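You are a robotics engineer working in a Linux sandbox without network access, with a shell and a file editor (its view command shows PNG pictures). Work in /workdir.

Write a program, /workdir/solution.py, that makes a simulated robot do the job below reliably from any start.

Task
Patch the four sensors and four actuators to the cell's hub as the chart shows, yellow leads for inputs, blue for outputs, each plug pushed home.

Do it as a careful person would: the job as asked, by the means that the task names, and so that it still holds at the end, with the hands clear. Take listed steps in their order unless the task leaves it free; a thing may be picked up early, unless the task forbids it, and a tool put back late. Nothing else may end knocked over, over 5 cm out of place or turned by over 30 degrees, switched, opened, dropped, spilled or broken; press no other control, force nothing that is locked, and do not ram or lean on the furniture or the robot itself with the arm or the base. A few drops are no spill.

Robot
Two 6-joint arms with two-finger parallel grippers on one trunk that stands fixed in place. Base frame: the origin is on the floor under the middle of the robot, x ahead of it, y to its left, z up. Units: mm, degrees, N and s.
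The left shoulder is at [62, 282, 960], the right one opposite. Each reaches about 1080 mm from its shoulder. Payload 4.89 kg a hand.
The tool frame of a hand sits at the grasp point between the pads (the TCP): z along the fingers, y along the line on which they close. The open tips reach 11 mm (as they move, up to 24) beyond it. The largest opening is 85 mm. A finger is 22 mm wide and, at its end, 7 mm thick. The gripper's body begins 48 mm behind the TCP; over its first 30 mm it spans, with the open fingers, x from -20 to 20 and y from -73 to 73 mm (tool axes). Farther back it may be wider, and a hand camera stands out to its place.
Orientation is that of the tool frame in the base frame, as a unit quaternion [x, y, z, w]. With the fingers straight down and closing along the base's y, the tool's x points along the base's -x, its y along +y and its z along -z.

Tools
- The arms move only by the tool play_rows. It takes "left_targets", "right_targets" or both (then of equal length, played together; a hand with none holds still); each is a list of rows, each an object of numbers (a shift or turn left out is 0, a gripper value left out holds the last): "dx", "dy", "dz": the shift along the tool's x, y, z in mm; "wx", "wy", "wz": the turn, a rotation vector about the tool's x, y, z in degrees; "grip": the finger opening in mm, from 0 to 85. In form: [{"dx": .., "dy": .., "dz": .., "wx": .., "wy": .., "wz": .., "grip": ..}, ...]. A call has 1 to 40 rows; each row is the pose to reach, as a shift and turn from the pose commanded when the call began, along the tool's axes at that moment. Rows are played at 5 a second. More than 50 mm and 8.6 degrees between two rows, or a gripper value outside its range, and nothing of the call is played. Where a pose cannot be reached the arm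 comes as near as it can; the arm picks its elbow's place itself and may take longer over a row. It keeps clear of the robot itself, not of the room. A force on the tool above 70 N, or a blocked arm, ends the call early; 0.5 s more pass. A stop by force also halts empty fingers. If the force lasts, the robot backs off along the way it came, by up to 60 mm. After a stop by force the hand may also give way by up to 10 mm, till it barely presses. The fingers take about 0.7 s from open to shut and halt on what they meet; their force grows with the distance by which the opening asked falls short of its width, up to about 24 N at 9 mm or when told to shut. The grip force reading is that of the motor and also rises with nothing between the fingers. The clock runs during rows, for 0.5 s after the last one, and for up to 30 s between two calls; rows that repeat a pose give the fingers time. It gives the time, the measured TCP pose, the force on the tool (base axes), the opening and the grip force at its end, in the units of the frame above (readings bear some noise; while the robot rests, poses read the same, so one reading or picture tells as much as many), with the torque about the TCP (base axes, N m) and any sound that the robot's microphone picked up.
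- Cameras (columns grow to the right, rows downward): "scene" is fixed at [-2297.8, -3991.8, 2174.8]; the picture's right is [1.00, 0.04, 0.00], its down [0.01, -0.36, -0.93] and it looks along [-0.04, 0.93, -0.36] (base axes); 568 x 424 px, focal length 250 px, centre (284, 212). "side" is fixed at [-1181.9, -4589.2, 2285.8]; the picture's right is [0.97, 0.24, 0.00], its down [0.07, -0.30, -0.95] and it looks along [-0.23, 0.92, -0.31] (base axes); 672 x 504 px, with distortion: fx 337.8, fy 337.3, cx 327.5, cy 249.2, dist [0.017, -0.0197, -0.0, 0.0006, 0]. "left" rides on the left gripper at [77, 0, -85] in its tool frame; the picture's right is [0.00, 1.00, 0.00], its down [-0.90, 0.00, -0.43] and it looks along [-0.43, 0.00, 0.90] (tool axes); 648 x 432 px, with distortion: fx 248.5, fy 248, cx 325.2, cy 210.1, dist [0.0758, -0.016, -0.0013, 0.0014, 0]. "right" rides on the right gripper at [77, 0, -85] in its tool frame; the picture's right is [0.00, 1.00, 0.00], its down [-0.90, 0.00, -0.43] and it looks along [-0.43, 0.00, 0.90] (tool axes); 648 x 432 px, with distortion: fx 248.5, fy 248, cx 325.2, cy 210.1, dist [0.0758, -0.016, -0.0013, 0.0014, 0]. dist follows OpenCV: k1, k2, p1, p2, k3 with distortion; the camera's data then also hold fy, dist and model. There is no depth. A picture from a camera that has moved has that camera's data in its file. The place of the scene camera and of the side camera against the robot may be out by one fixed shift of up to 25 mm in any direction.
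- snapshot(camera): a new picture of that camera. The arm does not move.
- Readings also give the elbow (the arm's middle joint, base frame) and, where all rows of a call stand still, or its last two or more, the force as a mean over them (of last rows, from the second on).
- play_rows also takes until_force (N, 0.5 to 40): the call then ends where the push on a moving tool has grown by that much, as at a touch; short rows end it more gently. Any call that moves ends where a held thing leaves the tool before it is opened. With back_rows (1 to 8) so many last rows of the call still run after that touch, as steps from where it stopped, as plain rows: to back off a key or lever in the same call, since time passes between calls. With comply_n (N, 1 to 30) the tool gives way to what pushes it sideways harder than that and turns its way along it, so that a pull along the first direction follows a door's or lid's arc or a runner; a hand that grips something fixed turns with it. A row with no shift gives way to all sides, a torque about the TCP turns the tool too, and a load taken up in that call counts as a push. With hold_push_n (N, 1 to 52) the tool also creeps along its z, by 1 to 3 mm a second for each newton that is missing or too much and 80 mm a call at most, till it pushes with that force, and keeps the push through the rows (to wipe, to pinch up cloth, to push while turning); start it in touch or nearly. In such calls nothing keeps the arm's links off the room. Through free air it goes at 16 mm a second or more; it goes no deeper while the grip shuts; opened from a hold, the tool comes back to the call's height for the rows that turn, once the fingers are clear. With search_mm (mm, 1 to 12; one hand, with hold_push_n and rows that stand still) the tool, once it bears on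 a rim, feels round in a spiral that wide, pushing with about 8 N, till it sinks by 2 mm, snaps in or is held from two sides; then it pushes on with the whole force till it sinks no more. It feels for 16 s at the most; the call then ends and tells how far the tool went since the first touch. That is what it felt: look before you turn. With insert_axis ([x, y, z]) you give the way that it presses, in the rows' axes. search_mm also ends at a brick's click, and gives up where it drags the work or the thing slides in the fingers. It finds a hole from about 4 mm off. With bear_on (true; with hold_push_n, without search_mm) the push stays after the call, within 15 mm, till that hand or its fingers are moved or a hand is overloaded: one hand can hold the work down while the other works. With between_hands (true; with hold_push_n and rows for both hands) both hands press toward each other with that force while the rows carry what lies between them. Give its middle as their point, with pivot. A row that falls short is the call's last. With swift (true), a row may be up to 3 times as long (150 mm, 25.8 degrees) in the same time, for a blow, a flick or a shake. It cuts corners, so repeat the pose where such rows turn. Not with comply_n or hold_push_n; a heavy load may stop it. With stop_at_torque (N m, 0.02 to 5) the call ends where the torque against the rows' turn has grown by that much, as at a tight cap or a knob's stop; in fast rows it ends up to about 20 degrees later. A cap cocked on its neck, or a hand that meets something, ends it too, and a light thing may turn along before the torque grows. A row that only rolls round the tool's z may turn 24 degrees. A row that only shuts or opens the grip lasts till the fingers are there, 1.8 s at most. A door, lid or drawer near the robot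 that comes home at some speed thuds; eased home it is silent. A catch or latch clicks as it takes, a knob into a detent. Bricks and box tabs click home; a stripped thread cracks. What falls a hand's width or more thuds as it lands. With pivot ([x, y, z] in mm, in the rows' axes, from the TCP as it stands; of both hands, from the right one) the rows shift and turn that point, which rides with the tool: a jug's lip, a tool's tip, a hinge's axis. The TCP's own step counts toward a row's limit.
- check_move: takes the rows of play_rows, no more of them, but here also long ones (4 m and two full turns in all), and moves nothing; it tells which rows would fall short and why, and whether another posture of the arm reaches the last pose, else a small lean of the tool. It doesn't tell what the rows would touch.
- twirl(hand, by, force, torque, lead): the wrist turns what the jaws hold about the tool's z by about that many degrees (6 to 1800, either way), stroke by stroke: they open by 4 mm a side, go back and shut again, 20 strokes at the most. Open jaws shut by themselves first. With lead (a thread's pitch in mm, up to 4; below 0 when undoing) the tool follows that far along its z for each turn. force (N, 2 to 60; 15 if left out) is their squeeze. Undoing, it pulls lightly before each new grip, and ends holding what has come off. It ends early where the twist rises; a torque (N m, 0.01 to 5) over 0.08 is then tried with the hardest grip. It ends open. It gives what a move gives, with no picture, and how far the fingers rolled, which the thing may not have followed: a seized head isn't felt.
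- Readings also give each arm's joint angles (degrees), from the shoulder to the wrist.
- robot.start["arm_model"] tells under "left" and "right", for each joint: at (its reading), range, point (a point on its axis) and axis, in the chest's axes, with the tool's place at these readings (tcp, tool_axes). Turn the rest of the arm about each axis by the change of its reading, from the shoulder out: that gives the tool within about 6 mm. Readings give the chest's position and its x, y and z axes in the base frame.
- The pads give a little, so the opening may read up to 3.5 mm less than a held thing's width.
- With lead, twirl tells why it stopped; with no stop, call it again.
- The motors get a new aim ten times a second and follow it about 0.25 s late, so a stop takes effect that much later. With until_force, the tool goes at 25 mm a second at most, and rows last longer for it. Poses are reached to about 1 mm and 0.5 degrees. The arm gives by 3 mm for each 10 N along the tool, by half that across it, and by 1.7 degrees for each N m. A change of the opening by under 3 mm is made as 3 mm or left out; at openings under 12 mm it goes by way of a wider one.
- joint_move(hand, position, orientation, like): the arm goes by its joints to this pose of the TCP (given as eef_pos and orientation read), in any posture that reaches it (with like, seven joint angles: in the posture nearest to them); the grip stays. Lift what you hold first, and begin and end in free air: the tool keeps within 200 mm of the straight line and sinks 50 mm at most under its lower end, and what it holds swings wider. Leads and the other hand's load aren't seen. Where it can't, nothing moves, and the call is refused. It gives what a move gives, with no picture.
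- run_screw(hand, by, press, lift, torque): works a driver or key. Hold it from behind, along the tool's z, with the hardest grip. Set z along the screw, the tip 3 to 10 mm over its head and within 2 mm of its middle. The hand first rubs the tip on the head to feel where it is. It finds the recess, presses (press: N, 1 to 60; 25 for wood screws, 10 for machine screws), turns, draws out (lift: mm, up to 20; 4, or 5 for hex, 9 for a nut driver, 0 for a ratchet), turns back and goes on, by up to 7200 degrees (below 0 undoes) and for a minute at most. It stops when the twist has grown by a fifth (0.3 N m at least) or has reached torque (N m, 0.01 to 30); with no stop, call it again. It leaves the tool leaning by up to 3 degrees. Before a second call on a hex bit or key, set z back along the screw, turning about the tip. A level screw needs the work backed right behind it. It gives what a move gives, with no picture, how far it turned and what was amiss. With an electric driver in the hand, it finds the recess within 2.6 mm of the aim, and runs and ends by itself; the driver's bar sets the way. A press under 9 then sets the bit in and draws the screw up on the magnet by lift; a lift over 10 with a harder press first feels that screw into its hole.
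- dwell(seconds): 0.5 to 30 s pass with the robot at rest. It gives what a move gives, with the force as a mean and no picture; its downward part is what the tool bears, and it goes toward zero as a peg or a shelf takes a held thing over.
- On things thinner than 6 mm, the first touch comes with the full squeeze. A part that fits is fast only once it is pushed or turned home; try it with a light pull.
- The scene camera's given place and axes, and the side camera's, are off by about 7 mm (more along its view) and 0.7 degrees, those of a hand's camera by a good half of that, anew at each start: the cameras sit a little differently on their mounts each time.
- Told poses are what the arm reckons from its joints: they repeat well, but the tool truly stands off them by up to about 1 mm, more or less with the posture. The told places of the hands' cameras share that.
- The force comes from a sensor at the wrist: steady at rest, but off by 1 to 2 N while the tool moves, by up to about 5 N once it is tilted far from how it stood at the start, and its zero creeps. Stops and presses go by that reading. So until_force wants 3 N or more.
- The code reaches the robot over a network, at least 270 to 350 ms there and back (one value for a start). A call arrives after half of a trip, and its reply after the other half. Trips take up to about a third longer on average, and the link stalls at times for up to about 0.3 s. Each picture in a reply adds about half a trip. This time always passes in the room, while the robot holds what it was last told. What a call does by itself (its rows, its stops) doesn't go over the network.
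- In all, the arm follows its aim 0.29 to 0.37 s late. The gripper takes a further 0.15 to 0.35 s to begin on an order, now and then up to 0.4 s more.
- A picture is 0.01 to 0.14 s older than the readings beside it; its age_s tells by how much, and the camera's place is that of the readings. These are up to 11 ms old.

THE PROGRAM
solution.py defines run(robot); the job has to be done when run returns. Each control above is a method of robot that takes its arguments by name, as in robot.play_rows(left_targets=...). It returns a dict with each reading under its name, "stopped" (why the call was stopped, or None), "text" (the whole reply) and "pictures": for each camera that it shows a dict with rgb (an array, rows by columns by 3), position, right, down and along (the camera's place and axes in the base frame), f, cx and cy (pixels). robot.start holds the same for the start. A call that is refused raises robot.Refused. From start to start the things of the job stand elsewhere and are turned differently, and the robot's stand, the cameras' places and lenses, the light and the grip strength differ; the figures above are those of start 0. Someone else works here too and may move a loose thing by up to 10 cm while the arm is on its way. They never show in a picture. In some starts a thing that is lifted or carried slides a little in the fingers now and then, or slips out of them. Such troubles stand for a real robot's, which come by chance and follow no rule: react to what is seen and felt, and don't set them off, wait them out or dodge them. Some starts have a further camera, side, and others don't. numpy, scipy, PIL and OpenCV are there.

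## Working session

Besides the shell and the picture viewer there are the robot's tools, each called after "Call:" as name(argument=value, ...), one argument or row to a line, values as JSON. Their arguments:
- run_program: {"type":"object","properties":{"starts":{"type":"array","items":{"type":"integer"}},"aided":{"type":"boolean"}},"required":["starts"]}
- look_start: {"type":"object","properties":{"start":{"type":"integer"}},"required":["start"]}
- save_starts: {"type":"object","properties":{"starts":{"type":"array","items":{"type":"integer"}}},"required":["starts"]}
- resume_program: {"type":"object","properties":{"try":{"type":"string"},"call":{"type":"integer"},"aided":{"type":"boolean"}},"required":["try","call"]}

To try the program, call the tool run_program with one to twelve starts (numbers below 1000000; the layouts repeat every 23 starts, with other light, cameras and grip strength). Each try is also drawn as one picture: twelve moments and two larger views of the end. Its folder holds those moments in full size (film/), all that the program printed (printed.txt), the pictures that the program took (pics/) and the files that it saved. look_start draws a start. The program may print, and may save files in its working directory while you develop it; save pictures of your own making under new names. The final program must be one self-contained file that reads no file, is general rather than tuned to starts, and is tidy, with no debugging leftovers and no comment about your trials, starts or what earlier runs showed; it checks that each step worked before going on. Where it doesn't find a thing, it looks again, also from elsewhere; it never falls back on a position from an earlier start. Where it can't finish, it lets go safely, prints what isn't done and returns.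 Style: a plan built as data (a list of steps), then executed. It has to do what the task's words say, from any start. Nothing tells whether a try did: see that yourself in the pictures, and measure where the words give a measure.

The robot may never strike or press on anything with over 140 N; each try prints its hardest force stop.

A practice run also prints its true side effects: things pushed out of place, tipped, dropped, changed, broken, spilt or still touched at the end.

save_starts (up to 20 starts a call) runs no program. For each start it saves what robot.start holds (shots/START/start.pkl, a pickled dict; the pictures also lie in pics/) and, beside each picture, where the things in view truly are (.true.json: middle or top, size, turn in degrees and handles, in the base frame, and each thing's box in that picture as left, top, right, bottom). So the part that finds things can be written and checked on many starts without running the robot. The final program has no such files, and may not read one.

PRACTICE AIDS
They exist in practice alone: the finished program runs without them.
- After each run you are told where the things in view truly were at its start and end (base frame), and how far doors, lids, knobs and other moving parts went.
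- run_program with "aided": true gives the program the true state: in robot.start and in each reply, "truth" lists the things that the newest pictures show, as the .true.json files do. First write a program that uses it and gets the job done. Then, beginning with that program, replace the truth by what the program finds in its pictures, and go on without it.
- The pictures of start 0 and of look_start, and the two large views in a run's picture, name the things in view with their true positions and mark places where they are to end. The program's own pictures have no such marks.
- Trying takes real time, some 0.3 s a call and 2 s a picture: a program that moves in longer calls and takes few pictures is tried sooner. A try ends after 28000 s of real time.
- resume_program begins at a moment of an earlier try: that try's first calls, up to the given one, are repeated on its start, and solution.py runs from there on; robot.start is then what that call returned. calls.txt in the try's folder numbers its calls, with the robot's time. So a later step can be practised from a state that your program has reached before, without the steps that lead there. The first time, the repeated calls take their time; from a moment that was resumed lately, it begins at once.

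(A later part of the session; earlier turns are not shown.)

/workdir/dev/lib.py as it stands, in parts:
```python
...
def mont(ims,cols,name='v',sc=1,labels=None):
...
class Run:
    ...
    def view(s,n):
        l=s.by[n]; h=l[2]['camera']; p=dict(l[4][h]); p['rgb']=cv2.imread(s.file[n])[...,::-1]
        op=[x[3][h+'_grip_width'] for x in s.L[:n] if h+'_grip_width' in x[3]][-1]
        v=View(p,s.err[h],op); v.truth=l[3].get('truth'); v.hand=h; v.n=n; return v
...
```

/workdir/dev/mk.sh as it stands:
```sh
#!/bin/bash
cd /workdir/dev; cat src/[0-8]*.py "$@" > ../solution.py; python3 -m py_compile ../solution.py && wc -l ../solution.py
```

```bash
cd /workdir/dev; cat src/50_plug.py src/60_grasp.py src/80_plan.py; cat devlog.py lib.py sv.py
```

```text
# ---------------------------------------------------------------- plugs

# A plug's parts as (from, to, radius), along its axis from the middle of the coloured body toward the pin.
BODY, COLLAR, PIN = (-10.5, 10.5, 6.5), (10.5, 18.5, 5.75), (18.5, 27.5, 2.25)
SLEEVE = [(-14.5, -10.5, 3.6), (-18.5, -14.5, 3.0), (-24.0, -18.5, 2.1)]
PLUG_RADIUS, CORD_RADIUS = BODY[2], 1.7
LEVEL_AXES = [heading(angle) for angle in range(0, 360, 15)]
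HANGING_AXES = [-UP] + [unit(1.3 * heading(angle) - UP) for angle in range(0, 360, 45)]
GOOD_FIT = 0.2


@dataclass
class Plug:
    centre: np.ndarray
    axis: np.ndarray
    misfit: float = 0.0

    def at(self, along):
        return self.centre + np.multiply.outer(along, self.axis)

    def seen_from(self, pose):
        return Plug(pose.local(self.centre), self.axis @ pose.axes, self.misfit)

    def carried_by(self, pose):
        return Plug(pose.world(self.centre), pose.axes @ self.axis, self.misfit)


class Patch:
    """The part of a view round a plug's supposed place, to compare with the plug's outline."""

    def __init__(self, view, colour, plug, margin, soft):
        self.origin = view.camera.position
        sight = frame(plug.centre - self.origin, plug.axis + 1e-6)
        step = 0.7
        points = plug.centre + grid(np.arange(-24, 24, step), np.arange(-14, 14.1, step), [0])[:, :, 0] @ sight.T
        self.rays = unit(points - self.origin)
        near = np.max(self.depths(plug, [BODY, (-17.0, 14.0, 3.0)]), axis=0) > -margin
        near &= view.sample(view.clear, points) > 0.99
        self.pixel = 1 / view.scale(plug.centre)
        self.rays = self.rays[near]
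        soft = max(soft, 0.8 * self.pixel)
        self.blur = 2.8 * soft
        self.seen = cv2.GaussianBlur(view.sample(view.tint(colour), points), (0, 0), soft / step)[near]

    def depths(self, plug, parts):
        """How far each ray lies inside the outline of each part."""
        offset = plug.centre - self.origin
        cos = self.rays @ plug.axis
        sin = np.sqrt(np.maximum(1 - cos * cos, 1e-4))
        across = np.abs(self.rays @ np.cross(offset, plug.axis)) / sin
        along = (self.rays @ offset * cos - plug.axis @ offset) / sin
        return [np.minimum(radius - across, (end - start) / 2 * sin - np.abs(along - (start + end) / 2 * sin)
                           + np.abs(cos) * np.sqrt(np.maximum(radius ** 2 - across ** 2, 0)))
                for start, end, radius in parts]

    def expected(self, plug, swell):
        """The plug's colour along each ray, where it spreads by swell pixels beyond the outline."""
        collar, *coloured = self.depths(plug, [COLLAR, BODY, *SLEEVE])
        depth = np.max(coloured, axis=0)
        if plug.axis @ (plug.centre - self.origin) < 0:
            depth = np.minimum(depth, -collar)
        return np.clip(0.5 + (depth + swell * self.pixel) / self.blur, 0, 1)


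def plug_misfit(views, colour, plug, swell=0.0):
    """The share of the plug's outline that each view contradicts; not a number where it doesn't show the plug."""
    shares = []
    for view in views:
        patch = Patch(view, colour, plug, 2.5, 0)
        expected = patch.expected(plug, swell)
        shown = view.sample(view.clear, plug.at([-8, 0, 8])).min() > 0.5 and expected.sum() > 50
        shares.append(np.abs(expected - patch.seen).sum() / expected.sum() if shown else np.nan)
    return np.array(shares)


def fit_plug(views, colour, guess, give=30.0, swing=1.0):
    """Moves the plug till its outline agrees with the views. It is tied to the guess, by give (mm, along
    the base's axes) and by swing (the same for its direction)."""
    across = frame_about(guess.axis)[:, :2]

    def unpack(values):
        return Plug(guess.centre + values[:3], unit(guess.axis + across @ values[3:5] / 15))

    def misfit(values):
        plug = unpack(values)
        return np.concatenate([patch.expected(plug, np.tanh(values[5])) - patch.seen for patch in patches]
                              + [values[:3] / give, (plug.axis - guess.axis) / swing, 3 * values[5:]])

    values = np.zeros(6)
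    for margin, soft in ((6, 1.5), (3, 0)):
        patches = [Patch(view, colour, unpack(values), margin, soft) for view in views]
        values = least_squares(lambda step: misfit(values + step - 1), np.ones(6), diff_step=0.02,
                               max_nfev=12, xtol=1e-3).x + values - 1
    plug = unpack(values)
    shares = plug_misfit(views, colour, plug, np.clip(values[5], -0.6, 0.3))
    plug.misfit = np.inf if np.isnan(shares).all() else float(np.nanmean(shares))
    return plug


def rough_plug(views, colour, centre, axes):
    """The plug near this point, along one of the axes, that best explains the colour round it."""
    marks = np.array([(along, across, 1) for along in (-8, 0, 8) for across in (-4, 4)] + [(-15, 0, 2), (-21, 0, 1)]
                     + [(along, across, -1) for along in (-6, 6) for across in (-9.5, 9.5)]
                     + [(16, 0, -2), (22, 0, -2), (-17, -7, -1), (-17, 7, -1)])
    guesses = [Plug(centre + shift * axis, axis) for axis in axes for shift in (-4, 0, 4)]
    spines = np.array([guess.at(marks[:, 0]) for guess in guesses])
    scores = 0
    for view in views:
        sideways = unit(np.cross([guess.axis + 1e-6 for guess in guesses], centre - view.camera.position))
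        scores = scores + view.sample(view.tint(colour), spines + marks[:, 1:2] * sideways[:, None]) @ marks[:, 2]
    return guesses[np.argmax(scores)]


def find_plugs(views, colour, points, axes):
    """The plugs whose middles lie among the points and which point roughly along one of the axes, best first."""
    points = points.reshape(-1, 3)
    errors = np.zeros(len(points))
    for view in views:
        coloured = np.pad(view.tint(colour) * view.clear > 0.5, 1).astype(np.uint8)
        thickness = cv2.distanceTransform(coloured, cv2.DIST_L2, 5)[1:-1, 1:-1]
        radii = (view.sample(thickness, points) - 0.5) / view.scale(points)
        errors = np.maximum(errors, np.abs(radii - PLUG_RADIUS))
        points, errors = points[errors < 3], errors[errors < 3]
    plugs = []
    while len(points) and len(plugs) < 24:
        centre = points[errors.argmin()]
        plugs.append(fit_plug(views, colour, rough_plug(views, colour, centre, axes)))
        apart = np.linalg.norm(points - centre, axis=1) > 12
        points, errors = points[apart], errors[apart]
    plugs = sorted((plug for plug in plugs if plug.misfit < 2 * GOOD_FIT), key=lambda plug: plug.misfit)
    return [plug for n, plug in enumerate(plugs) if all(distance(plug.centre, other.centre) > 10 for other in plugs[:n])]


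def trace_cord(views, colour, plug, height):
    """Follows a lying plug's cord at this height. Gives points 12 mm apart, each with the way toward the plug."""
    point, toward = plug.at(-20) * [1, 1, 0] + height * UP, unit(plug.axis * [1, 1, 0])
    for _ in range(6):
        ways = turn(np.outer(np.arange(-36, 37, 2), UP)) @ toward
        points = point - ways[:, None] * np.arange(6, 21, 2)[:, None]
        strengths = np.min([view.sample(view.tint(colour), points).mean(1) for view in views], axis=0)
        if strengths.max() < 0.4:
            return
        toward = unit(np.maximum(strengths - 0.8 * strengths.max(), 0) @ ways)
        point = point - 12 * toward
        yield point, toward


def body_end(view, colour, plug):
    """How far the coloured body's front end lies beyond where it should, along the axis; None if it isn't seen."""
    toward, sideways, _ = frame(plug.axis, view.camera.position - plug.centre).T
    along = np.arange(-6, 19, 0.25)
    strip = plug.at(along)[:, None] + PLUG_RADIUS * toward + np.outer(np.arange(-2.5, 2.6), sideways)
    profile = view.sample(view.tint(colour), strip).mean(1)
    drop = np.correlate(profile, np.r_[np.ones(16), -np.ones(16)] / 16, "valid")
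    return along[drop.argmax() + 16] - BODY[1] if drop.max() > 0.35 else None


def stands_at(view, colour, plug):
    """Whether the picture shows a plug in this very place."""
    sunk = body_end(view, colour, plug)
    return sunk is not None and abs(sunk) < 2.6 and view.sample(view.tint(colour), plug.at(np.arange(-9, 5))).min() > 0.4


def unrest(first, second, colour, plug):
    """The share of the plug's outline that differs between two pictures from one place."""
    sideways = unit(np.cross(plug.axis, plug.centre - first.camera.position))
    points = plug.at(np.arange(-14, 15))[:, None] + np.outer(np.arange(-10, 11), sideways)
    before, after = (view.sample(view.tint(colour), points) for view in (first, second))
    return np.abs(after - before).sum() / (2 * PLUG_RADIUS * (BODY[1] - BODY[0]))


def axis_plane(view, plug):
    """The normal of the plane through the camera and the plug's axis, from the sharp edges along its sides."""
    stations = np.array([(along, radius) for start, end, radius in (PIN, COLLAR, BODY, *SLEEVE)
                         for along in np.arange(start + 1, end - 0.9)])
    sideways = unit(np.cross(plug.axis, plug.centre - view.camera.position))
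    step, across = 0.1, np.arange(-12, 12, 0.1)
    points = plug.at(stations[:, 0])[:, None] + np.outer(across, sideways)
    colours = gaussian_filter1d(view.sample(view.rgb.astype(np.float32), points), 0.4 / step, axis=1, order=1)
    edges = np.sqrt(np.linalg.norm(colours, axis=-1)) * view.sample(view.clear, points)
    lines = grid(np.arange(-1.5, 1.51, 0.05), np.arange(-0.13, 0.131, 0.004)).reshape(-1, 2)
    middles = lines[:, :1] + lines[:, 1:] * stations[:, 0]
    strength = sum(edges[np.arange(len(stations)), np.rint((middles + sign * stations[:, 1] + 12) / step).astype(int)]
                   for sign in (-1, 1))
    offset, slope = lines[strength.sum(1).argmax()]
    return unit(np.cross(plug.axis + slope * sideways, plug.centre + offset * sideways - view.camera.position))


def sharpened(views, plug):
    """The plug, its axis moved onto the line in which the views' planes through it meet."""
    normals = np.array([axis_plane(view, plug) for view in views])
    axis = np.linalg.svd(normals)[2][-1]
    gaps = [normal @ (view.camera.position - plug.centre) for normal, view in zip(normals, views)]
    shift = np.linalg.lstsq(np.vstack([normals, plug.axis]), [*gaps, 0], rcond=None)[0]
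    return Plug(plug.centre + shift, axis * np.sign(axis @ plug.axis), plug.misfit)


# ---------------------------------------------------------------- grasps

# An upright plug is held by a leaning hand, so that its cord passes beside the palm.
LEAN = 35.0
HOLD_POINT = np.array([-3.0, 0.0, 14.0])
HOLD_ABOVE_MIDDLE = 2.5
PICK_OPENING, PASS_OPENING, CATCH_OPENING = 20.0, 26.0, 44.0
# What stands in a hand's way, as boxes (middle, half size) in the board's frame.
OBSTACLES = np.array([[(-6, 0, -36), (140, 182, 4)],
                      [(0, 0, -17), (122, 143, 17)],
                      [(22, 161, 0), (100, 16, 34)],
                      [(-100, 161, -15), (20, 16, 19)],
                      [(0, -161, 0), (122, 15, 34)],
                      [(330, 0, 0), (145, 240, 60)],
                      [(345, 0, 150), (130, 240, 150)],
                      [(400, 0, 150), (110, 900, 190)]], float)
# Hands over a lying lead: turned by (skew, lean, pitch), the fingertips reaching so far below a plug's axis.
PICK_TURNS = [(skew, lean, pitch, bite) for skew in (0, -15, 15)
              for lean, pitch, bite in ((0, 0, 5.0), (-10, 0, 3.3), (10, 0, 3.3), (0, 15, 2.4), (0, 30, 0.0))]


def leaning(azimuth, lean=LEAN):
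    """The axes of a hand whose body and camera lean toward the azimuth."""
    return frame(-np.cos(np.radians(lean)) * UP - np.sin(np.radians(lean)) * heading(azimuth), heading(azimuth))


def swing_onto(start, end):
    """The smallest rotation that takes one direction to another."""
    return turn(unit(np.cross(start, end) + 1e-9) * angle_between(start, end))


def holding(point, azimuth, lean=LEAN):
    return Pose.placing(HOLD_POINT, point, leaning(azimuth, lean))


def upright_grasp(plug, azimuth):
    """The pose that takes a hanging or standing plug from this azimuth, leaning clear of its cord."""
    lean = LEAN + np.clip(90 - angle_between(plug.axis, heading(azimuth)), 0, 7)
    return Pose.placing(HOLD_POINT, plug.at(-HOLD_ABOVE_MIDDLE), swing_onto(-UP, plug.axis) @ leaning(azimuth, lean))


def backed(grasp, gap):
    """An upright grasp drawn back from the plug, square to its axis."""
    return grasp.shifted(gap * grasp.axes @ leaning(0)[0])


def presenting(plug, point, azimuth):
    """The pose in which a plug, given in the tool's frame, points straight down with its middle at the point."""
    axes = leaning(azimuth)
    return Pose.placing(plug.centre, point, swing_onto(axes @ plug.axis, -UP) @ axes)


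def hand_outline(opening):
    """Points all over the fingers and the camera, in the tool frame."""
    lines = [np.linspace(start, end, 9) for part in finger_parts(opening) for start, end in combinations(part, 2)]
    return np.vstack(lines + [grid([65, 98], [-18, 18], [-84, -110]).reshape(-1, 3)])


def intrusion(points, board):
    """How deep the points reach into the things on and behind the board; below zero if they keep clear."""
    return (OBSTACLES[:, 1] - np.abs(board.local(points)[:, None] - OBSTACLES[:, 0])).min(-1).max()


def clearance(points, plugs):
    """How far the points stay from these plugs."""
    spines = [plug.at(np.arange(-11, 22, 4)) for plug in plugs]
    return min((cdist(points, spine).min() - PLUG_RADIUS for spine in spines), default=np.inf)


def clutter(views, point, axis):
    """The share of the fingertips' places beside this point of a lying lead that other leads take up."""
    spots = grid(np.arange(-12, 13, 4), [-19, -16, -13, -10, 10, 13, 16, 19]) @ [axis, unit(np.cross(UP, axis))]
    return min(sum(view.sample(view.tint(colour), point + spots).mean() for colour in SIDES) for view in views)


def flat_grasps(colour, plug, others, views, board):
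    """Ways to take a lying lead from above, by its plug or else by the cord behind it.

    Each is a cost that grows with what is in the way, a pose, and the width of what the fingers will close on."""
    bench = board.position[2] - JACK_HEIGHT
    others = [other for other in others if 10 < distance(other.centre, plug.centre) < 150]
    places = [(abs(slide) / 2, plug.at(slide), plug.axis, PLUG_RADIUS) for slide in (0, -7, 7)]
    if plug.centre[2] < bench + 10:
        places += [(20 + 2 * n, point + 2.7 * UP, axis, CORD_RADIUS)
                   for n, (point, axis) in enumerate(trace_cord(views, colour, plug, bench + CORD_RADIUS))]
    outline = hand_outline(PICK_OPENING)
    for cost, point, axis, radius in places:
        cost += 100 * clutter(views, point, axis) + 60 * plug.misfit + angle_between(axis, axis * [1, 1, 0]) / 2
        for skew, lean, pitch, bite in PICK_TURNS:
            along = turn(skew * UP) @ axis
            axes = turn(lean * along) @ frame(np.cross(along, np.cross(along, UP)), along) @ turn(-pitch * LEFT)
            pose = Pose.placing(np.array([0, 0, fingertip_reach(0) - bite]), point, axes)
            points = pose.world(outline)
            depth = intrusion(points, board)
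            if depth < -1 and (radius == PLUG_RADIUS or lean == pitch == 0):
                crowding = 2 * max(depth + 6, 0) + 5 * max(3 - clearance(points[outline[:, 2] > 0], others), 0)
                yield cost + crowding + (abs(skew) + abs(lean) + pitch) / 2 + abs(pose.roll) / 10, pose, 2 * radius


def catching_azimuth(hand, plug, azimuth):
    """The azimuth nearest to this one from which the hand can take a hanging plug, or None.

    A bent cord tilts the plug, and the hand with it: the hand has to stay beside the cord and on its own side."""
    for aside in sorted(range(-60, 61, 15), key=abs):
        grasp = upright_grasp(plug, azimuth + aside)
        sideward, _, downward = -UP @ grasp.axes
        if (downward > 0.2 and sideward > 0.6 * downward and hand.side * grasp.axes[1, 2] < 0.1
                and intrusion(grasp.world(hand_outline(CATCH_OPENING)), hand.board) < -10
                and hand.reaches(grasp) and hand.reaches(backed(grasp, 70))):
            return azimuth + aside
    return None


# ---------------------------------------------------------------- the plan

@dataclass
class Task:
    """Steps, each an action with its arguments. After trouble they are taken again from the first;
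    if the tries run out, the fallback steps follow."""
    name: str
    steps: list
    tries: int
    fallback: list = ()


def opening_plan(job):
    return [*(Task(f"find the board with the {hand.name} hand", [(job.survey, hand)], 3) for hand in job.rig.hands),
            Task("read the chart", [(job.study_chart,)], 2)]


def patching_plan(job):
    """A task for each lead, from the hub's far row to its near one, so that no cord is in the way."""
    plan = []
    for row, colour in product(range(4), SIDES):
        jacks = port, device = PORTS[colour][row], job.wiring[PORTS[colour][row]]
        steps = [(job.unplug, jacks), (job.take_lead, jacks), (job.catch, port, jacks), (job.catch, device, jacks),
                 (job.carry, jacks), (job.plug_in, port), (job.leave, port), (job.plug_in, device),
                 (job.leave, device), (job.confirm, jacks)]
        plan.append(Task(f"patch {device} to {port}", steps, 12, [(job.give_up, jacks)]))
    return [*plan, Task("inspect the board", [(job.inspect,)], 2)]


def take_steps(name, steps):
    try:
        for action, *arguments in steps:
            action(*arguments)
    except Trouble as trouble:
        print(f"{name}: {trouble}")
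        return False
    return True


def execute(task):
    if any(take_steps(task.name, task.steps) for _ in range(task.tries)):
        return True
    any(take_steps(task.name, task.fallback) for _ in range(3))
    return False


def run(robot):
    job = Job(robot)
    if all(map(execute, opening_plan(job))):
        for task in patching_plan(job):
            execute(task)
    execute(Task("clear the hands", [(job.park, *job.rig.hands)], 3))
    missing = [jack for jack in JACKS if jack not in job.seated]
    print(f"Not done: no plug is home in {', '.join(missing)}." if missing else "All eight leads are patched.")


# ======== development only
import pickle as _pk, time as _tm, traceback as _tb
np.set_printoptions(precision=1, suppress=True, linewidth=200)
_L = []
def _log(*a):
    with open('dev.log', 'a') as f: print(f'[{_S["n"]} {_S["t"]:.0f}]', *a, file=f)
_S = {'n': 0, 't': 0, 'truth': None}
class _Proxy:
    def __init__(s, r): s._r = r; s.start = r.start; s.Refused = r.Refused
    def __getattr__(s, k):
        f = getattr(s._r, k)
        def g(**kw):
            rep = f(**kw); _S['n'] += 1; _S['t'] = rep.get('time_s', _S['t']); _S['truth'] = rep.get('truth')
            _L.append((_S['n'], k, kw, {a: b for a, b in rep.items() if a != 'pictures'},
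                       {c: {a: b for a, b in p.items() if a != 'rgb'} for c, p in rep.get('pictures', {}).items()}))
            if k != 'snapshot':
                extra = [l for l in rep['text'].split('\n') if l and not l.startswith(('left_', 'right_', 'time_s', 'chest', 'truth', 'stopped', 'left joints', 'right joints'))]
                if rep['stopped'] or 'hold_push_n' in kw or any(w in l for l in extra for w in ('heard', 'short', 'reach')):
                    _log('   ', k, [h for h in kw if 'targets' not in h], str(rep['stopped']).replace('; the commanded pose is now the measured one', ''), ' | '.join(extra)[:330],
                         *[(h, rep[h + '_eef_pos'], rep[h + '_contact_force'], rep[h + '_grip_width']) for h in ('left', 'right') if h + '_targets' in kw])
            return rep
        return g
def _fmt(x):
    if isinstance(x, Hand): return x.name
    if isinstance(x, Plug): return f'P{x.centre}{(x.axis*100).round()}m{x.misfit:.2f}'
    if isinstance(x, Pose): return f'Pose{x.position}r{x.roll:.0f}'
    if isinstance(x, (tuple, list)): return '(' + ','.join(map(_fmt, x)) + ')'
    if isinstance(x, Pick): return f'cost {x.cost:.0f} '+_fmt((x.hand, x.plug, x.grasp, x.grasp.axes[:, 2], x.width))
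    if isinstance(x, View): return 'V'
    if isinstance(x, np.ndarray): return str(x) if x.size < 8 else 'arr'
    if isinstance(x, float): return f'{x:.2f}'
    return str(x)
def _wrapm(name):
    f = getattr(Job, name)
    def g(self, *a, **k):
        _log(name, _fmt(a))
        try: r = f(self, *a, **k)
        except Trouble as e: _log('TROUBLE', name, e); raise
        if r is not None: _log('  ->', name, _fmt(r))
        return r
    setattr(Job, name, g)
def _wrapf(name, args=False):
    f = globals()[name]
    def g(*a, **k):
        r = f(*a, **k); _log('  ', name, _fmt(r)); return r
    globals()[name] = g
for _n in ('find_lead', 'hang', 'close_on', 'push_home', 'shake_loose', 'lay_down', 'give_up', 'inspect'): _wrapm(_n)
for _n in ('find_plugs', 'body_end', 'read_chart', 'unrest'): _wrapf(_n)
_sr = Job.still_ready
def _still(hand, colour):
    r = _sr(hand, colour)
    t = [t for t in _S['truth'] or [] if 'plug' in t['name'] and distance(t['centre'], hand.pose.position) < 45]
    if hand.plug: _log('   ready', hand.name, r, hand.opening, [(hand.pose.local(x['centre']) - hand.plug.at(4.5), x['tilt']) for x in t])
    return r
Job.still_ready = staticmethod(_still)
_ts = take_steps
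def take_steps(name, steps):
    import io, contextlib
    b = io.StringIO(); n = _S['n']
    with contextlib.redirect_stdout(b): r = _ts(name, steps)
    if _S['n'] != n: _log('== TASK', name, r, b.getvalue().strip())
    _S['tr'] = _S.get('tr', 0) + (not r)
    if _S['tr'] > 20 or _S['t'] > 2600: raise RuntimeError('too long')
    return r
_init = Job.__init__
def _i(self, r): _init(self, r); _S['job'] = self
Job.__init__ = _i
_run = run
def run(robot):
    try: _run(_Proxy(robot))
    except Exception: _log(_tb.format_exc()); print(_tb.format_exc()[-200:])
    j = _S['job']
    print('seated', len(j.seated), 't', _S['t'], 'troubles', _S.get('tr'))
    _pk.dump((_L, {h.name: h.mount_error for h in j.rig.hands}, {h.name: h.board and (h.board.position, h.board.axes) for h in j.rig.hands}), open('log.pkl', 'wb'))
import glob,pickle,sys,time,os
for _f in sorted(glob.glob('/workdir/dev/src/[0-8]*.py')): exec(compile(open(_f).read(),_f,'exec'),globals())
np.set_printoptions(precision=2,suppress=True,linewidth=160)
def load8(n):
    log=pickle.load(open(f'/workdir/runs/008_start{n}/log.pkl','rb'))
    cache=f'/workdir/dev/cal8_{n}.pkl'
    if os.path.exists(cache): b,err=pickle.load(open(cache,'rb')); b=Pose(*b)
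    else:
        err={}; b=None
        for h in ('left','right'):
            vs=[View(log[f'cal_{h}{i}'][1],np.zeros(6),log[f'cal_{h}{i}'][2]) for i in range(5)]
            if b is None: b=find_board(vs[0])
            b,err[h],ok=calibrate(vs,b)
        pickle.dump(((b.position,b.axes),err),open(cache,'wb'))
    V={k:View(v[1],err[v[0]],v[2]) for k,v in log.items()}
    for k,v in log.items(): V[k].truth=v[3]; V[k].hand=v[0]
    return V,b
def mont(ims,cols,name='v',sc=1,labels=None):
    out=[]
    for i,im in enumerate(ims):
        if im.dtype!=np.uint8: im=np.clip(im*255,0,255).astype(np.uint8)
        if im.ndim==2: im=np.dstack([im]*3)
        im=np.ascontiguousarray(im[...,::-1])
        if sc!=1: im=cv2.resize(im,None,fx=sc,fy=sc,interpolation=cv2.INTER_CUBIC if sc>1 else cv2.INTER_AREA)
        if labels: cv2.putText(im,str(labels[i]),(3,14),0,.5,(0,0,255),1)
        out.append(im)
    h=max(i.shape[0] for i in out); w=max(i.shape[1] for i in out)
    out=[np.pad(i,((0,h-i.shape[0]),(0,w-i.shape[1]),(0,0))) for i in out]
    while len(out)%cols: out.append(out[0]*0)
    cv2.imwrite('/workdir/view/'+name+'.png',np.vstack([np.hstack(out[i:i+cols]) for i in range(0,len(out),cols)]))
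def draw(v,ps,col=(255,0,0),im=None,sc=1):
    im=(cv2.resize(v.rgb,None,fx=sc,fy=sc,interpolation=cv2.INTER_CUBIC) if im is None else im)
    for p in ps:
        w=unit(np.cross(p.axis,p.centre-v.camera.position))
        pts=np.array([p.at(-10.5)+6.5*w,p.at(10.5)+6.5*w,p.at(27.5),p.at(10.5)-6.5*w,p.at(-10.5)-6.5*w])
        cv2.polylines(im,[(((v.pixels(pts)+.5)*sc-.5)*16).astype(np.int32)],True,col,1,cv2.LINE_AA,4)
    return im
def crop(v,im,p,r=45,sc=1):
    x,y=(v.pixels(p)*sc).astype(int); r=r*sc
    x=np.clip(x,0,im.shape[1]); y=np.clip(y,0,im.shape[0])
    return np.pad(im,((r,r),(r,r),(0,0)))[y:y+2*r,x:x+2*r]
class Run:
    def __init__(s,name):
        s.dir=f'/workdir/runs/{name}'
        s.L,s.err,b=pickle.load(open(s.dir+'/log.pkl','rb')); s.boards={k:v and Pose(*v) for k,v in b.items()}
        pics=sorted((f for f in glob.glob(s.dir+'/pics/*.png') if not os.path.basename(f).startswith('000')),key=lambda f:int(os.path.basename(f).split('_')[0]))
        s.snaps=[l for l in s.L if l[1]=='snapshot']; s.file={l[0]:f for l,f in zip(s.snaps,pics)}; s.by={l[0]:l for l in s.L}
    def view(s,n):
        l=s.by[n]; h=l[2]['camera']; p=dict(l[4][h]); p['rgb']=cv2.imread(s.file[n])[...,::-1]
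        op=[x[3][h+'_grip_width'] for x in s.L[:n] if h+'_grip_width' in x[3]][-1]
        v=View(p,s.err[h],op); v.truth=l[3].get('truth'); v.hand=h; v.n=n; return v
    def views(s,a,b): return [s.view(n) for n in s.file if a<=n<=b]
    def pose(s,n,h):
        r=s.by[n][3]; return Pose(np.array(r[h+'_eef_pos']),Rotation.from_quat(r[h+'_orientation']).as_matrix())
    def near(s,n,p,r=60): return [(t['name'],t['centre'],t.get('tilt')) for t in s.by[n][3].get('truth') or [] if 'plug' in t['name'] and distance(t['centre'],p)<r]
from lib import *
# sv.py run cols scale rot n...
R=Run(sys.argv[1]); ns=[]
for a in sys.argv[5:]:
    if '-' in a: lo,hi=map(int,a.split('-')); ns+=[n for n in R.file if lo<=n<=hi]
    else: ns.append(int(a))
k=-1 if sys.argv[4]=='1' else 1
mont([R.view(n).rgb[::k,::k] for n in ns],int(sys.argv[2]),sc=float(sys.argv[3]),labels=[f'{n} {R.by[n][2]["camera"]}' for n in ns])
```

```bash
cd /workdir/dev; ./mk.sh; cat src/40_board.py | head -40; cat faults.py f1.py; grep -nE "^\[(69[0-9]|70[0-9]|71[0-9]|72[0-9]) " ../runs/017_start22/dev.log | cut -c1-400
```

```text
1399 ../solution.py

# ---------------------------------------------------------------- the board

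# The board's frame lies level with the jacks, amid the four rows of devices.
SENSORS = ["LIGHT BARRIER", "PROXIMITY", "DOOR SWITCH", "PRESSURE"]
ACTUATORS = ["BEACON", "BUZZER", "GRIPPER VALVE", "BELT MOTOR"]
DEVICES = {"yellow": SENSORS, "blue": ACTUATORS}
PORTS = {"yellow": [f"IN {n}" for n in range(1, 5)], "blue": [f"OUT {n}" for n in range(1, 5)]}
SIDES = {"yellow": 1, "blue": -1}
JACKS = {name: np.array([first - pitch * row, SIDES[colour] * offset, 0.0])
         for names, first, pitch, offset in ((DEVICES, 96, 64, 104), (PORTS, 80, 52, 20))
         for colour in SIDES for row, name in enumerate(names[colour])}
JACK_COLOURS = {name: colour for colour in SIDES for name in DEVICES[colour] + PORTS[colour]}
RING_RADII = (5.8, 9.5)
JACK_HEIGHT = 38.0
BENCH_GUESS = 740.0


def ring_template(step):
    span = np.arange(-13, 13.01, step)
    radius = np.linalg.norm(grid(span, span), axis=-1)
    return np.clip(np.minimum(radius - RING_RADII[0], RING_RADII[1] - radius) / 1.5 + 0.5, 0, 1).astype(np.float32)


def ring_matches(view, colour, points, step):
    """How like a jack's ring the picture is round each inner point of a level grid."""
    red, green, blue = np.moveaxis(view.sample(view.rgb, points).astype(np.float32), -1, 0)
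    shade = (red + green) / 2 - blue if colour == "yellow" else blue - (red + green) / 2
    shade = np.maximum(shade, 0)
    template = ring_template(step)
    template -= template.mean()
    box = np.ones_like(template)
    mean = cv2.matchTemplate(shade, box, cv2.TM_CCORR) / box.size
    spread = cv2.matchTemplate(shade * shade, box, cv2.TM_CCORR) - box.size * mean * mean
    floor = box.size * 8.0 ** 2
    return cv2.matchTemplate(shade, template, cv2.TM_CCORR) / np.sqrt((spread + floor) * (template ** 2).sum())


def find_board(view):
    """The board's rough pose from the pattern of its sixteen rings, or None."""

_F = {'lead': -1, 'done': set()}
def _drop(hand):
    _log('FAULT drop', hand.name)
    hand.rig.play({hand: [{'grip': 30.0}] * 4}); hand.rig.wait(1.0); hand.rig.play({hand: [{'grip': 0.0}] * 4})
def _once(k):
    if FAULTS.get(_F['lead']) == k and _F['lead'] not in _F['done']:
        _F['done'].add(_F['lead']); _log('FAULT', k); return True
def _hook(name, before=None, after=None):
    f = getattr(Job, name)
    def g(self, *a):
        if before: before(self, *a)
        r = f(self, *a)
        if after: after(self, *a)
        return r
    setattr(Job, name, g)
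def _b_unplug(j, jacks): _F['lead'] = 2 * (int(jacks[0][-1]) - 1) + (jacks[0][0] == 'O')
def _a_hang(j, holder, spot):
    if _F['lead'] in _F['done']: return
    if holder.holds_flat() and _once('drop_flat'): _drop(holder)
    elif not holder.holds_flat() and _once('drop_upright'): _drop(holder)
    elif not holder.holds_flat() and _once('lay'): j.lay_down(); raise Trouble('laid')
    elif not holder.holds_flat() and _once('lay_across'): j.lay_down(); raise Trouble('laid')
def _b_hang(j, holder, spot):
    if len(j.holders()) == 2 and _once('drop_handover'): _drop(holder); raise Trouble('dropped')
def _b_plug(j, jack):
    h = j.hand_for(jack); port = jack.startswith(('IN', 'OUT'))
    if port and _once('port_slid'): h.ready = False
    if port and _once('port_drop'): _drop(h)
    if port and _once('dev_drop_early'): _drop(j.rig.other(h))
    if port and _once('both_drop'): _drop(h); _drop(j.rig.other(h))
    if not port and _once('dev_slid'): h.ready = False
    if not port and _once('dev_drop'): _drop(h)
_hook('unplug', before=_b_unplug); _hook('hang', before=_b_hang, after=_a_hang); _hook('plug_in', before=_b_plug)
FAULTS={0:'lay_across',1:'drop_handover',2:'port_drop',3:'both_drop',4:'dev_drop_early',5:'port_drop',6:'port_slid',7:'drop_upright'}
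368:[690 1476]    body_end 0.50
369:[690 1476]    ready left True 13.0 []
370:[692 1478]    body_end 0.00
371:[692 1478]    ready right True 13.0 []
372:[692 1478] push_home (right,Pose[738.6  28.1 809.8]r5)
373:[694 1492]     play_rows ['insert_axis', 'hold_push_n', 'search_mm'] stopped in row 6 (right hand): it sank and bears again, or is held from two sides the right tool went since the first touch: [-0.3, 0.6, -7.6] | heard: snap ('right', [738.7, 29.5, 808.8], [1.8, -0.7, 3.1], 13.0)
374:[694 1492]   -> push_home True
375:[699 1502]    body_end -0.75
376:[699 1502]    ready left True 13.0 []
377:[699 1502] push_home (left,Pose[853.2 122.3 810.5]r-65)
378:[701 1508]     play_rows ['insert_axis', 'hold_push_n', 'search_mm'] stopped in row 6 (left hand): it sank and bears again, or is held from two sides the left tool went since the first touch: [0.4, 1.0, -8.5] | heard: snap ('left', [854.6, 122.5, 809.7], [-3.1, 2.6, 4.7], 13.0)
379:[701 1508]   -> push_home True
380:[704 1517] == TASK patch PROXIMITY to IN 4 True 
381:[704 1517] find_lead (blue)
382:[708 1522]    find_plugs (P[ 752.2 -139.4  761.7][ 15. -98. -11.]m0.14,P[728.4 -96.5 789.2][ -8. -54. -84.]m0.24,P[852.4 -13.3 789.3][-21. -42. -88.]m0.27,P[ 727.2 -101.   800.9][23. 96. 13.]m0.30,P[801.  -13.4 787.8][-11. -46. -88.]m0.34,P[791.  -39.5 802.5][-92. -35.  17.]m0.40)
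383:[712 1531]    find_plugs (P[ 751.5 -137.2  759.4][ 15. -96. -22.]m0.12,P[921.5 -96.7 789.7][-19. -33. -93.]m0.25,P[857.8 -98.  791.9][-21. -50. -84.]m0.25,P[879.5 -44.1 754.9][92. 35. 18.]m0.29,P[852.2 -18.1 793.9][ -4. -67. -74.]m0.29,P[863.3 -76.3 778.5][ 9. 97. 24.]m0.35,P[799.9 -37.3 804.7][-76. -49.  43.]m0.35,P[805.7 -28.2 796.8][86. 40. 30.]m0.36,P[861.4 -84.5 791.7][13. 95. 27.]m0.36,P
384:[716 1538]    find_plugs ()
385:[720 1546]    find_plugs (P[851.  -11.9 791.9][-34. -12. -93.]m0.17,P[798.5 -12.4 795.3][-31. -19. -93.]m0.19,P[900.  -13.5 790.7][-80. -33. -50.]m0.29,P[858.  -95.4 790.1][-64.  15. -75.]m0.29,P[729.  -94.9 782.9][-99.   7. -14.]m0.32,P[862.5 -97.1 780.2][-65.  44. -62.]m0.33,P[861.9 -98.5 804.8][ 66. -51.  56.]m0.34,P[912.2 -93.1 789.2][-80.  17. -57.]m0.36,P[890.2 -18.7 800.8][ -3.  97. -22
386:[724 1555]    find_plugs (P[ 753.5 -140.   761. ][  -0. -100.   -4.]m0.21,P[860.2 -94.5 784.2][-49. -20. -85.]m0.30,P[731.  -95.6 782. ][-79. -16. -59.]m0.31)
387:[728 1563]    find_plugs (P[ 921.7 -100.5  791.4][ -2. -33. -95.]m0.31)
```

```bash
cd /workdir/dev; python3 sv.py 017_start22 3 0.7 0 700-730
```

```text
(no output)
```

View /workdir/view/v.png

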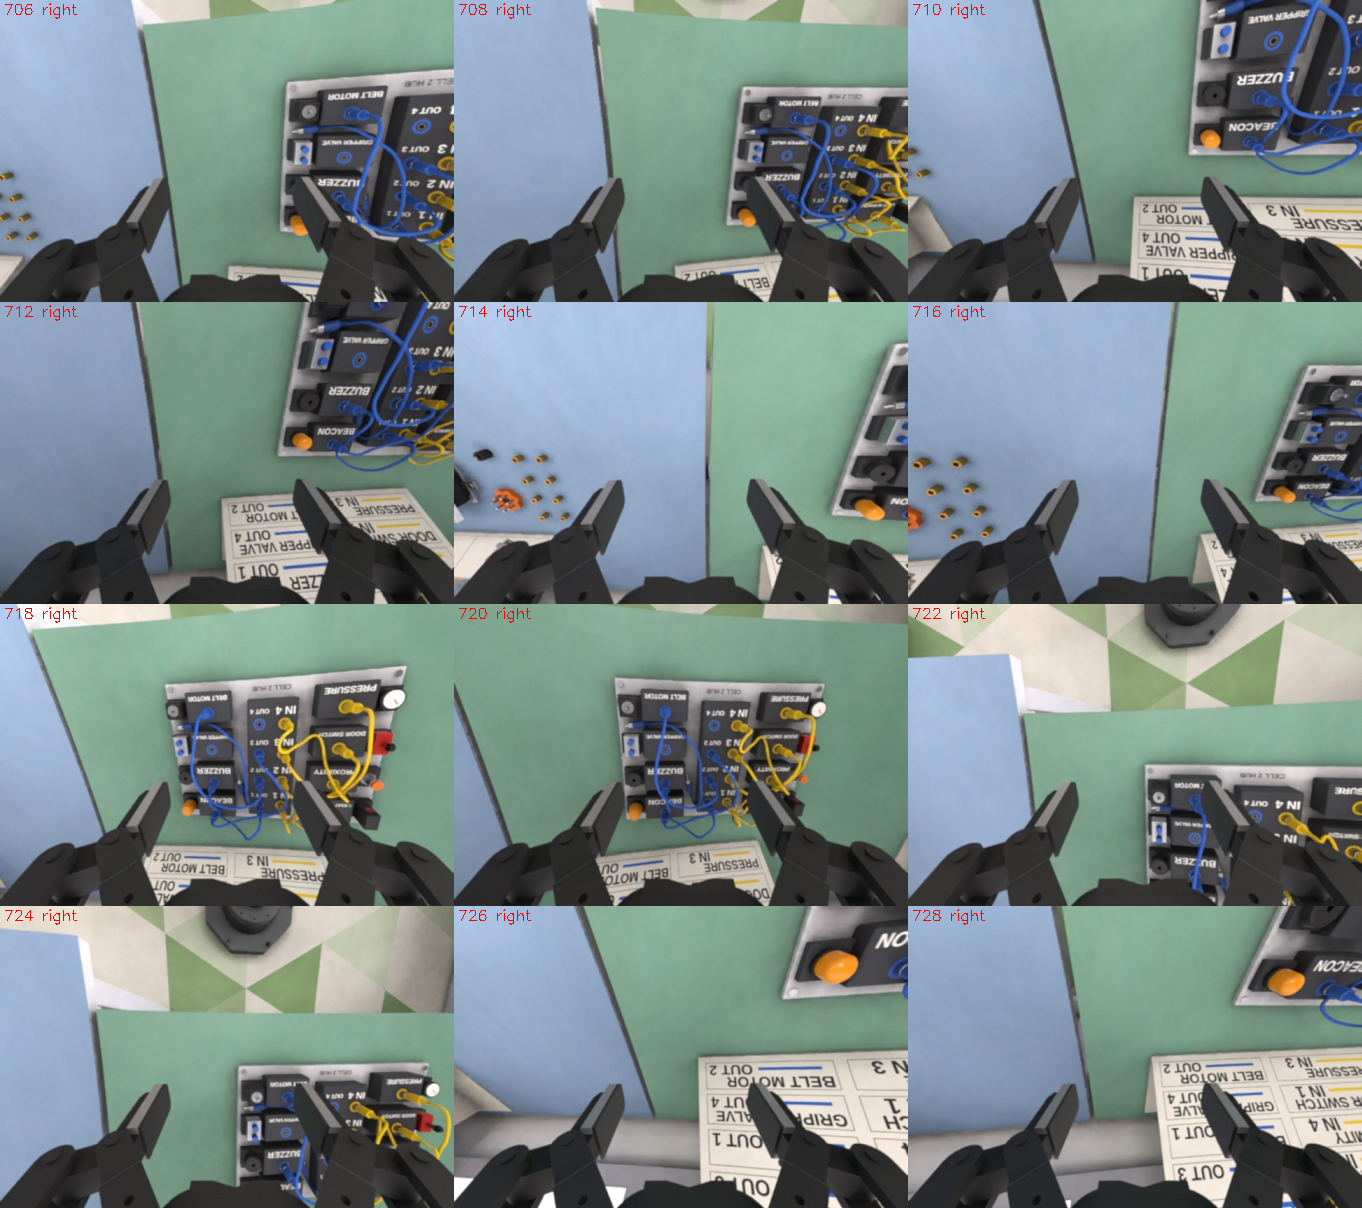

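```bash
cd /workdir/dev; cat > b1.py <<'E'
from lib import *
ims=[];lab=[]
for name,a,b in (('017_start3',678,700),('017_start20',625,660)):
    R=Run(name); ns=[n for n in R.file if a<=n<=b]
    print(name,ns)
    for n in (ns[0],ns[3],ns[6]):
        ims.append(R.view(n).rgb); lab.append(f'{name} {n}')
mont(ims,3,sc=0.75,labels=lab)
E
python3 b1.py
```

```text
017_start3 [680, 682, 684, 686, 688, 690, 692, 694, 696, 698, 700]
017_start20 [627, 629, 631, 633, 635, 637, 639, 641, 643, 645, 647, 649, 651, 653, 655, 657, 659]
```

View /workdir/view/v.png

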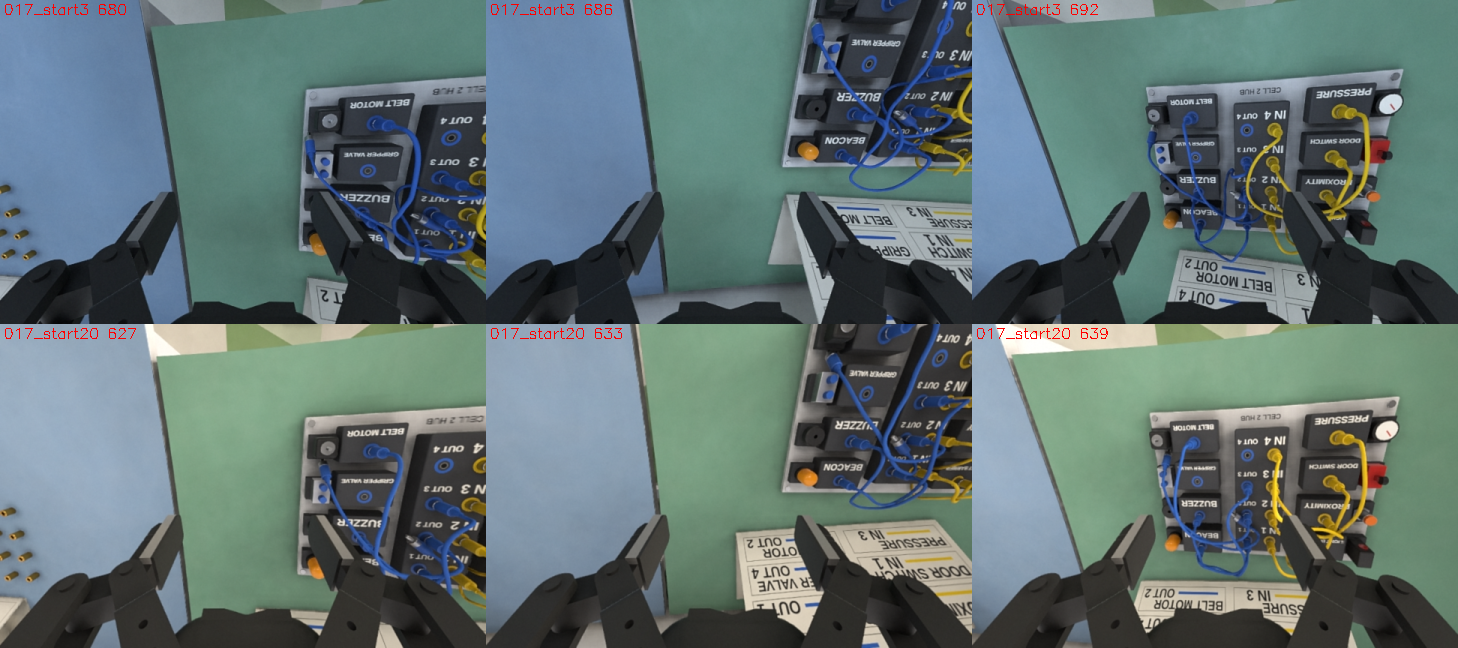

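```bash
cd /workdir/dev; awk -F'[][ ]' '$2>=735 && $2<=860' ../runs/017_start18/dev.log | cut -c1-260 | head -90
```

```text
[737 1633]    body_end -0.25
[739 1640]    body_end 0.50
[739 1640]    ready left True 12.8 []
[740 1640]    body_end 1.00
[740 1640]    ready right True 12.8 []
[742 1642]    body_end -0.25
[742 1642]    ready left True 12.8 []
[742 1642] push_home (left,Pose[ 791.  -109.4  809.2]r-5)
[744 1649]     play_rows ['insert_axis', 'hold_push_n', 'search_mm'] stopped in row 6 (left hand): it sank and bears again, or is held from two sides the left tool went since the first touch: [-0.6, -0.2, -7.3] | heard: snap ('left', [790.4, -109.3, 808.1], [-
[744 1649]   -> push_home True
[749 1660]    body_end -0.50
[749 1660]    ready right True 12.8 []
[749 1660] push_home (right,Pose[ 916.9 -204.   810.1]r65)
[751 1667]     play_rows ['insert_axis', 'hold_push_n', 'search_mm'] stopped in row 6 (right hand): it sank and bears again, or is held from two sides the right tool went since the first touch: [1.1, -0.4, -9.0] | heard: snap ('right', [918.3, -204.3, 809.1], 
[751 1667]   -> push_home True
[754 1675] inspect ()
[756 1680]    body_end -7.50
[756 1680]    body_end None
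[756 1680]    body_end None
[756 1680]    body_end None
[756 1680]    body_end 4.50
[756 1680]    body_end -11.25
[756 1680]    body_end -1.25
[756 1680]    body_end 0.25
[756 1680]    body_end 0.50
[756 1680]    body_end -0.75
[756 1680]    body_end -0.25
[756 1680]    body_end -2.00
[758 1684]    body_end -0.25
[758 1684]    body_end -0.75
[758 1684]    body_end -7.00
[758 1684]    body_end -7.50
[758 1684]    body_end -2.50
[758 1684]    body_end -1.50
[761 1692]    body_end -1.00
[761 1692]    body_end None
[761 1692]    body_end None
[763 1696]    body_end None
[763 1696]    body_end -0.75
[765 1700]    body_end None
[767 1705]    body_end -1.50
[767 1705] == TASK patch BEACON to OUT 3 True 
[767 1705] find_lead (yellow)
[772 1714]    find_plugs (P[792.6  17.2 792.7][-26.  39. -89.]m0.18,P[729.2  16.6 792. ][-13.  51. -85.]m0.18,P[852.9 -66.7 791.6][-18.  34. -92.]m0.31,P[804.2 -72.6 781.8][-26.  60. -76.]m0.33,P[863.2  -2.3 821.2][  0. 100.   0.]m0.39,P[808.8 -82.9 767.2][-22
[776 1723]    find_plugs ()
[780 1729]    find_plugs (P[729.4  14.8 789.6][-49.  23. -84.]m0.16,P[799.   11.4 793.5][ 75. -52.  40.]m0.29,P[812.1   3.4 776.9][77. -7. 63.]m0.38)
[784 1737]    find_plugs ()
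[789 1748]    find_plugs (P[ 738.5 -324.6  745.2][ 23. -97.   1.]m0.12,P[ 991.9 -353.4  745.2][ 98. -14. -10.]m0.13)
[789 1748]   -> find_lead cost 18 (right,P[ 738.5 -324.6  745.2][ 23. -97.   1.]m0.12,Pose[ 738.5 -324.4  764.2]r103,[ 0. -0. -1.],13.00)
[794 1762] hang (right,[ 700.6 -370.   850. ])
[801 1781]    find_plugs (P[ 741.8 -411.4  864.7][   4.    1. -100.]m0.11)
[806 1790]    find_plugs (P[ 741.6 -411.1  864.7][   3.    2. -100.]m0.11)
[812 1806]    find_plugs (P[ 739.1 -412.2  964.6][  -1.    3. -100.]m0.11)
[818 1820]    find_plugs (P[ 691.5 -425.6  964.3][   1.    3. -100.]m0.11)
[823 1829]    find_plugs (P[ 692.  -425.7  964. ][   3.    1. -100.]m0.11)
[829 1843]    find_plugs (P[ 755.8 -390.3  963.8][  -2.    1. -100.]m0.10)
[835 1857]    find_plugs (P[ 721.2 -422.4  964.9][   2.    2. -100.]m0.11)
[841 1873]    find_plugs (P[ 737.9 -415.6  864.7][   3.   -1. -100.]m0.11)
[841 1873] lay_down ()
[842 1878] hang (right,[ 700.6 -370.   850. ])
[845 1892] == TASK patch PROXIMITY to IN 4 False patch PROXIMITY to IN 4: no plug hung still where it could be taken
[845 1892] find_lead (yellow)
[849 1897]    find_plugs (P[729.6  16.2 791.7][-13.  48. -87.]m0.19,P[792.9  17.6 793.8][-24.  37. -90.]m0.20,P[729.1  19.  801.7][ 21. -97.  13.]m0.25,P[802.8 -68.8 788.8][-19.  38. -91.]m0.26,P[854.4 -68.5 789.8][-21.  32. -92.]m0.29,P[868.7  -8.  815.4][  2
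[853 1903]    find_plugs ()
[857 1909]    find_plugs (P[729.5  14.7 789.2][-50.  22. -84.]m0.18,P[799.8  10.8 791.6][ 71. -57.  40.]m0.28,P[806.    5.7 774.6][-46.   2. -89.]m0.38)
```

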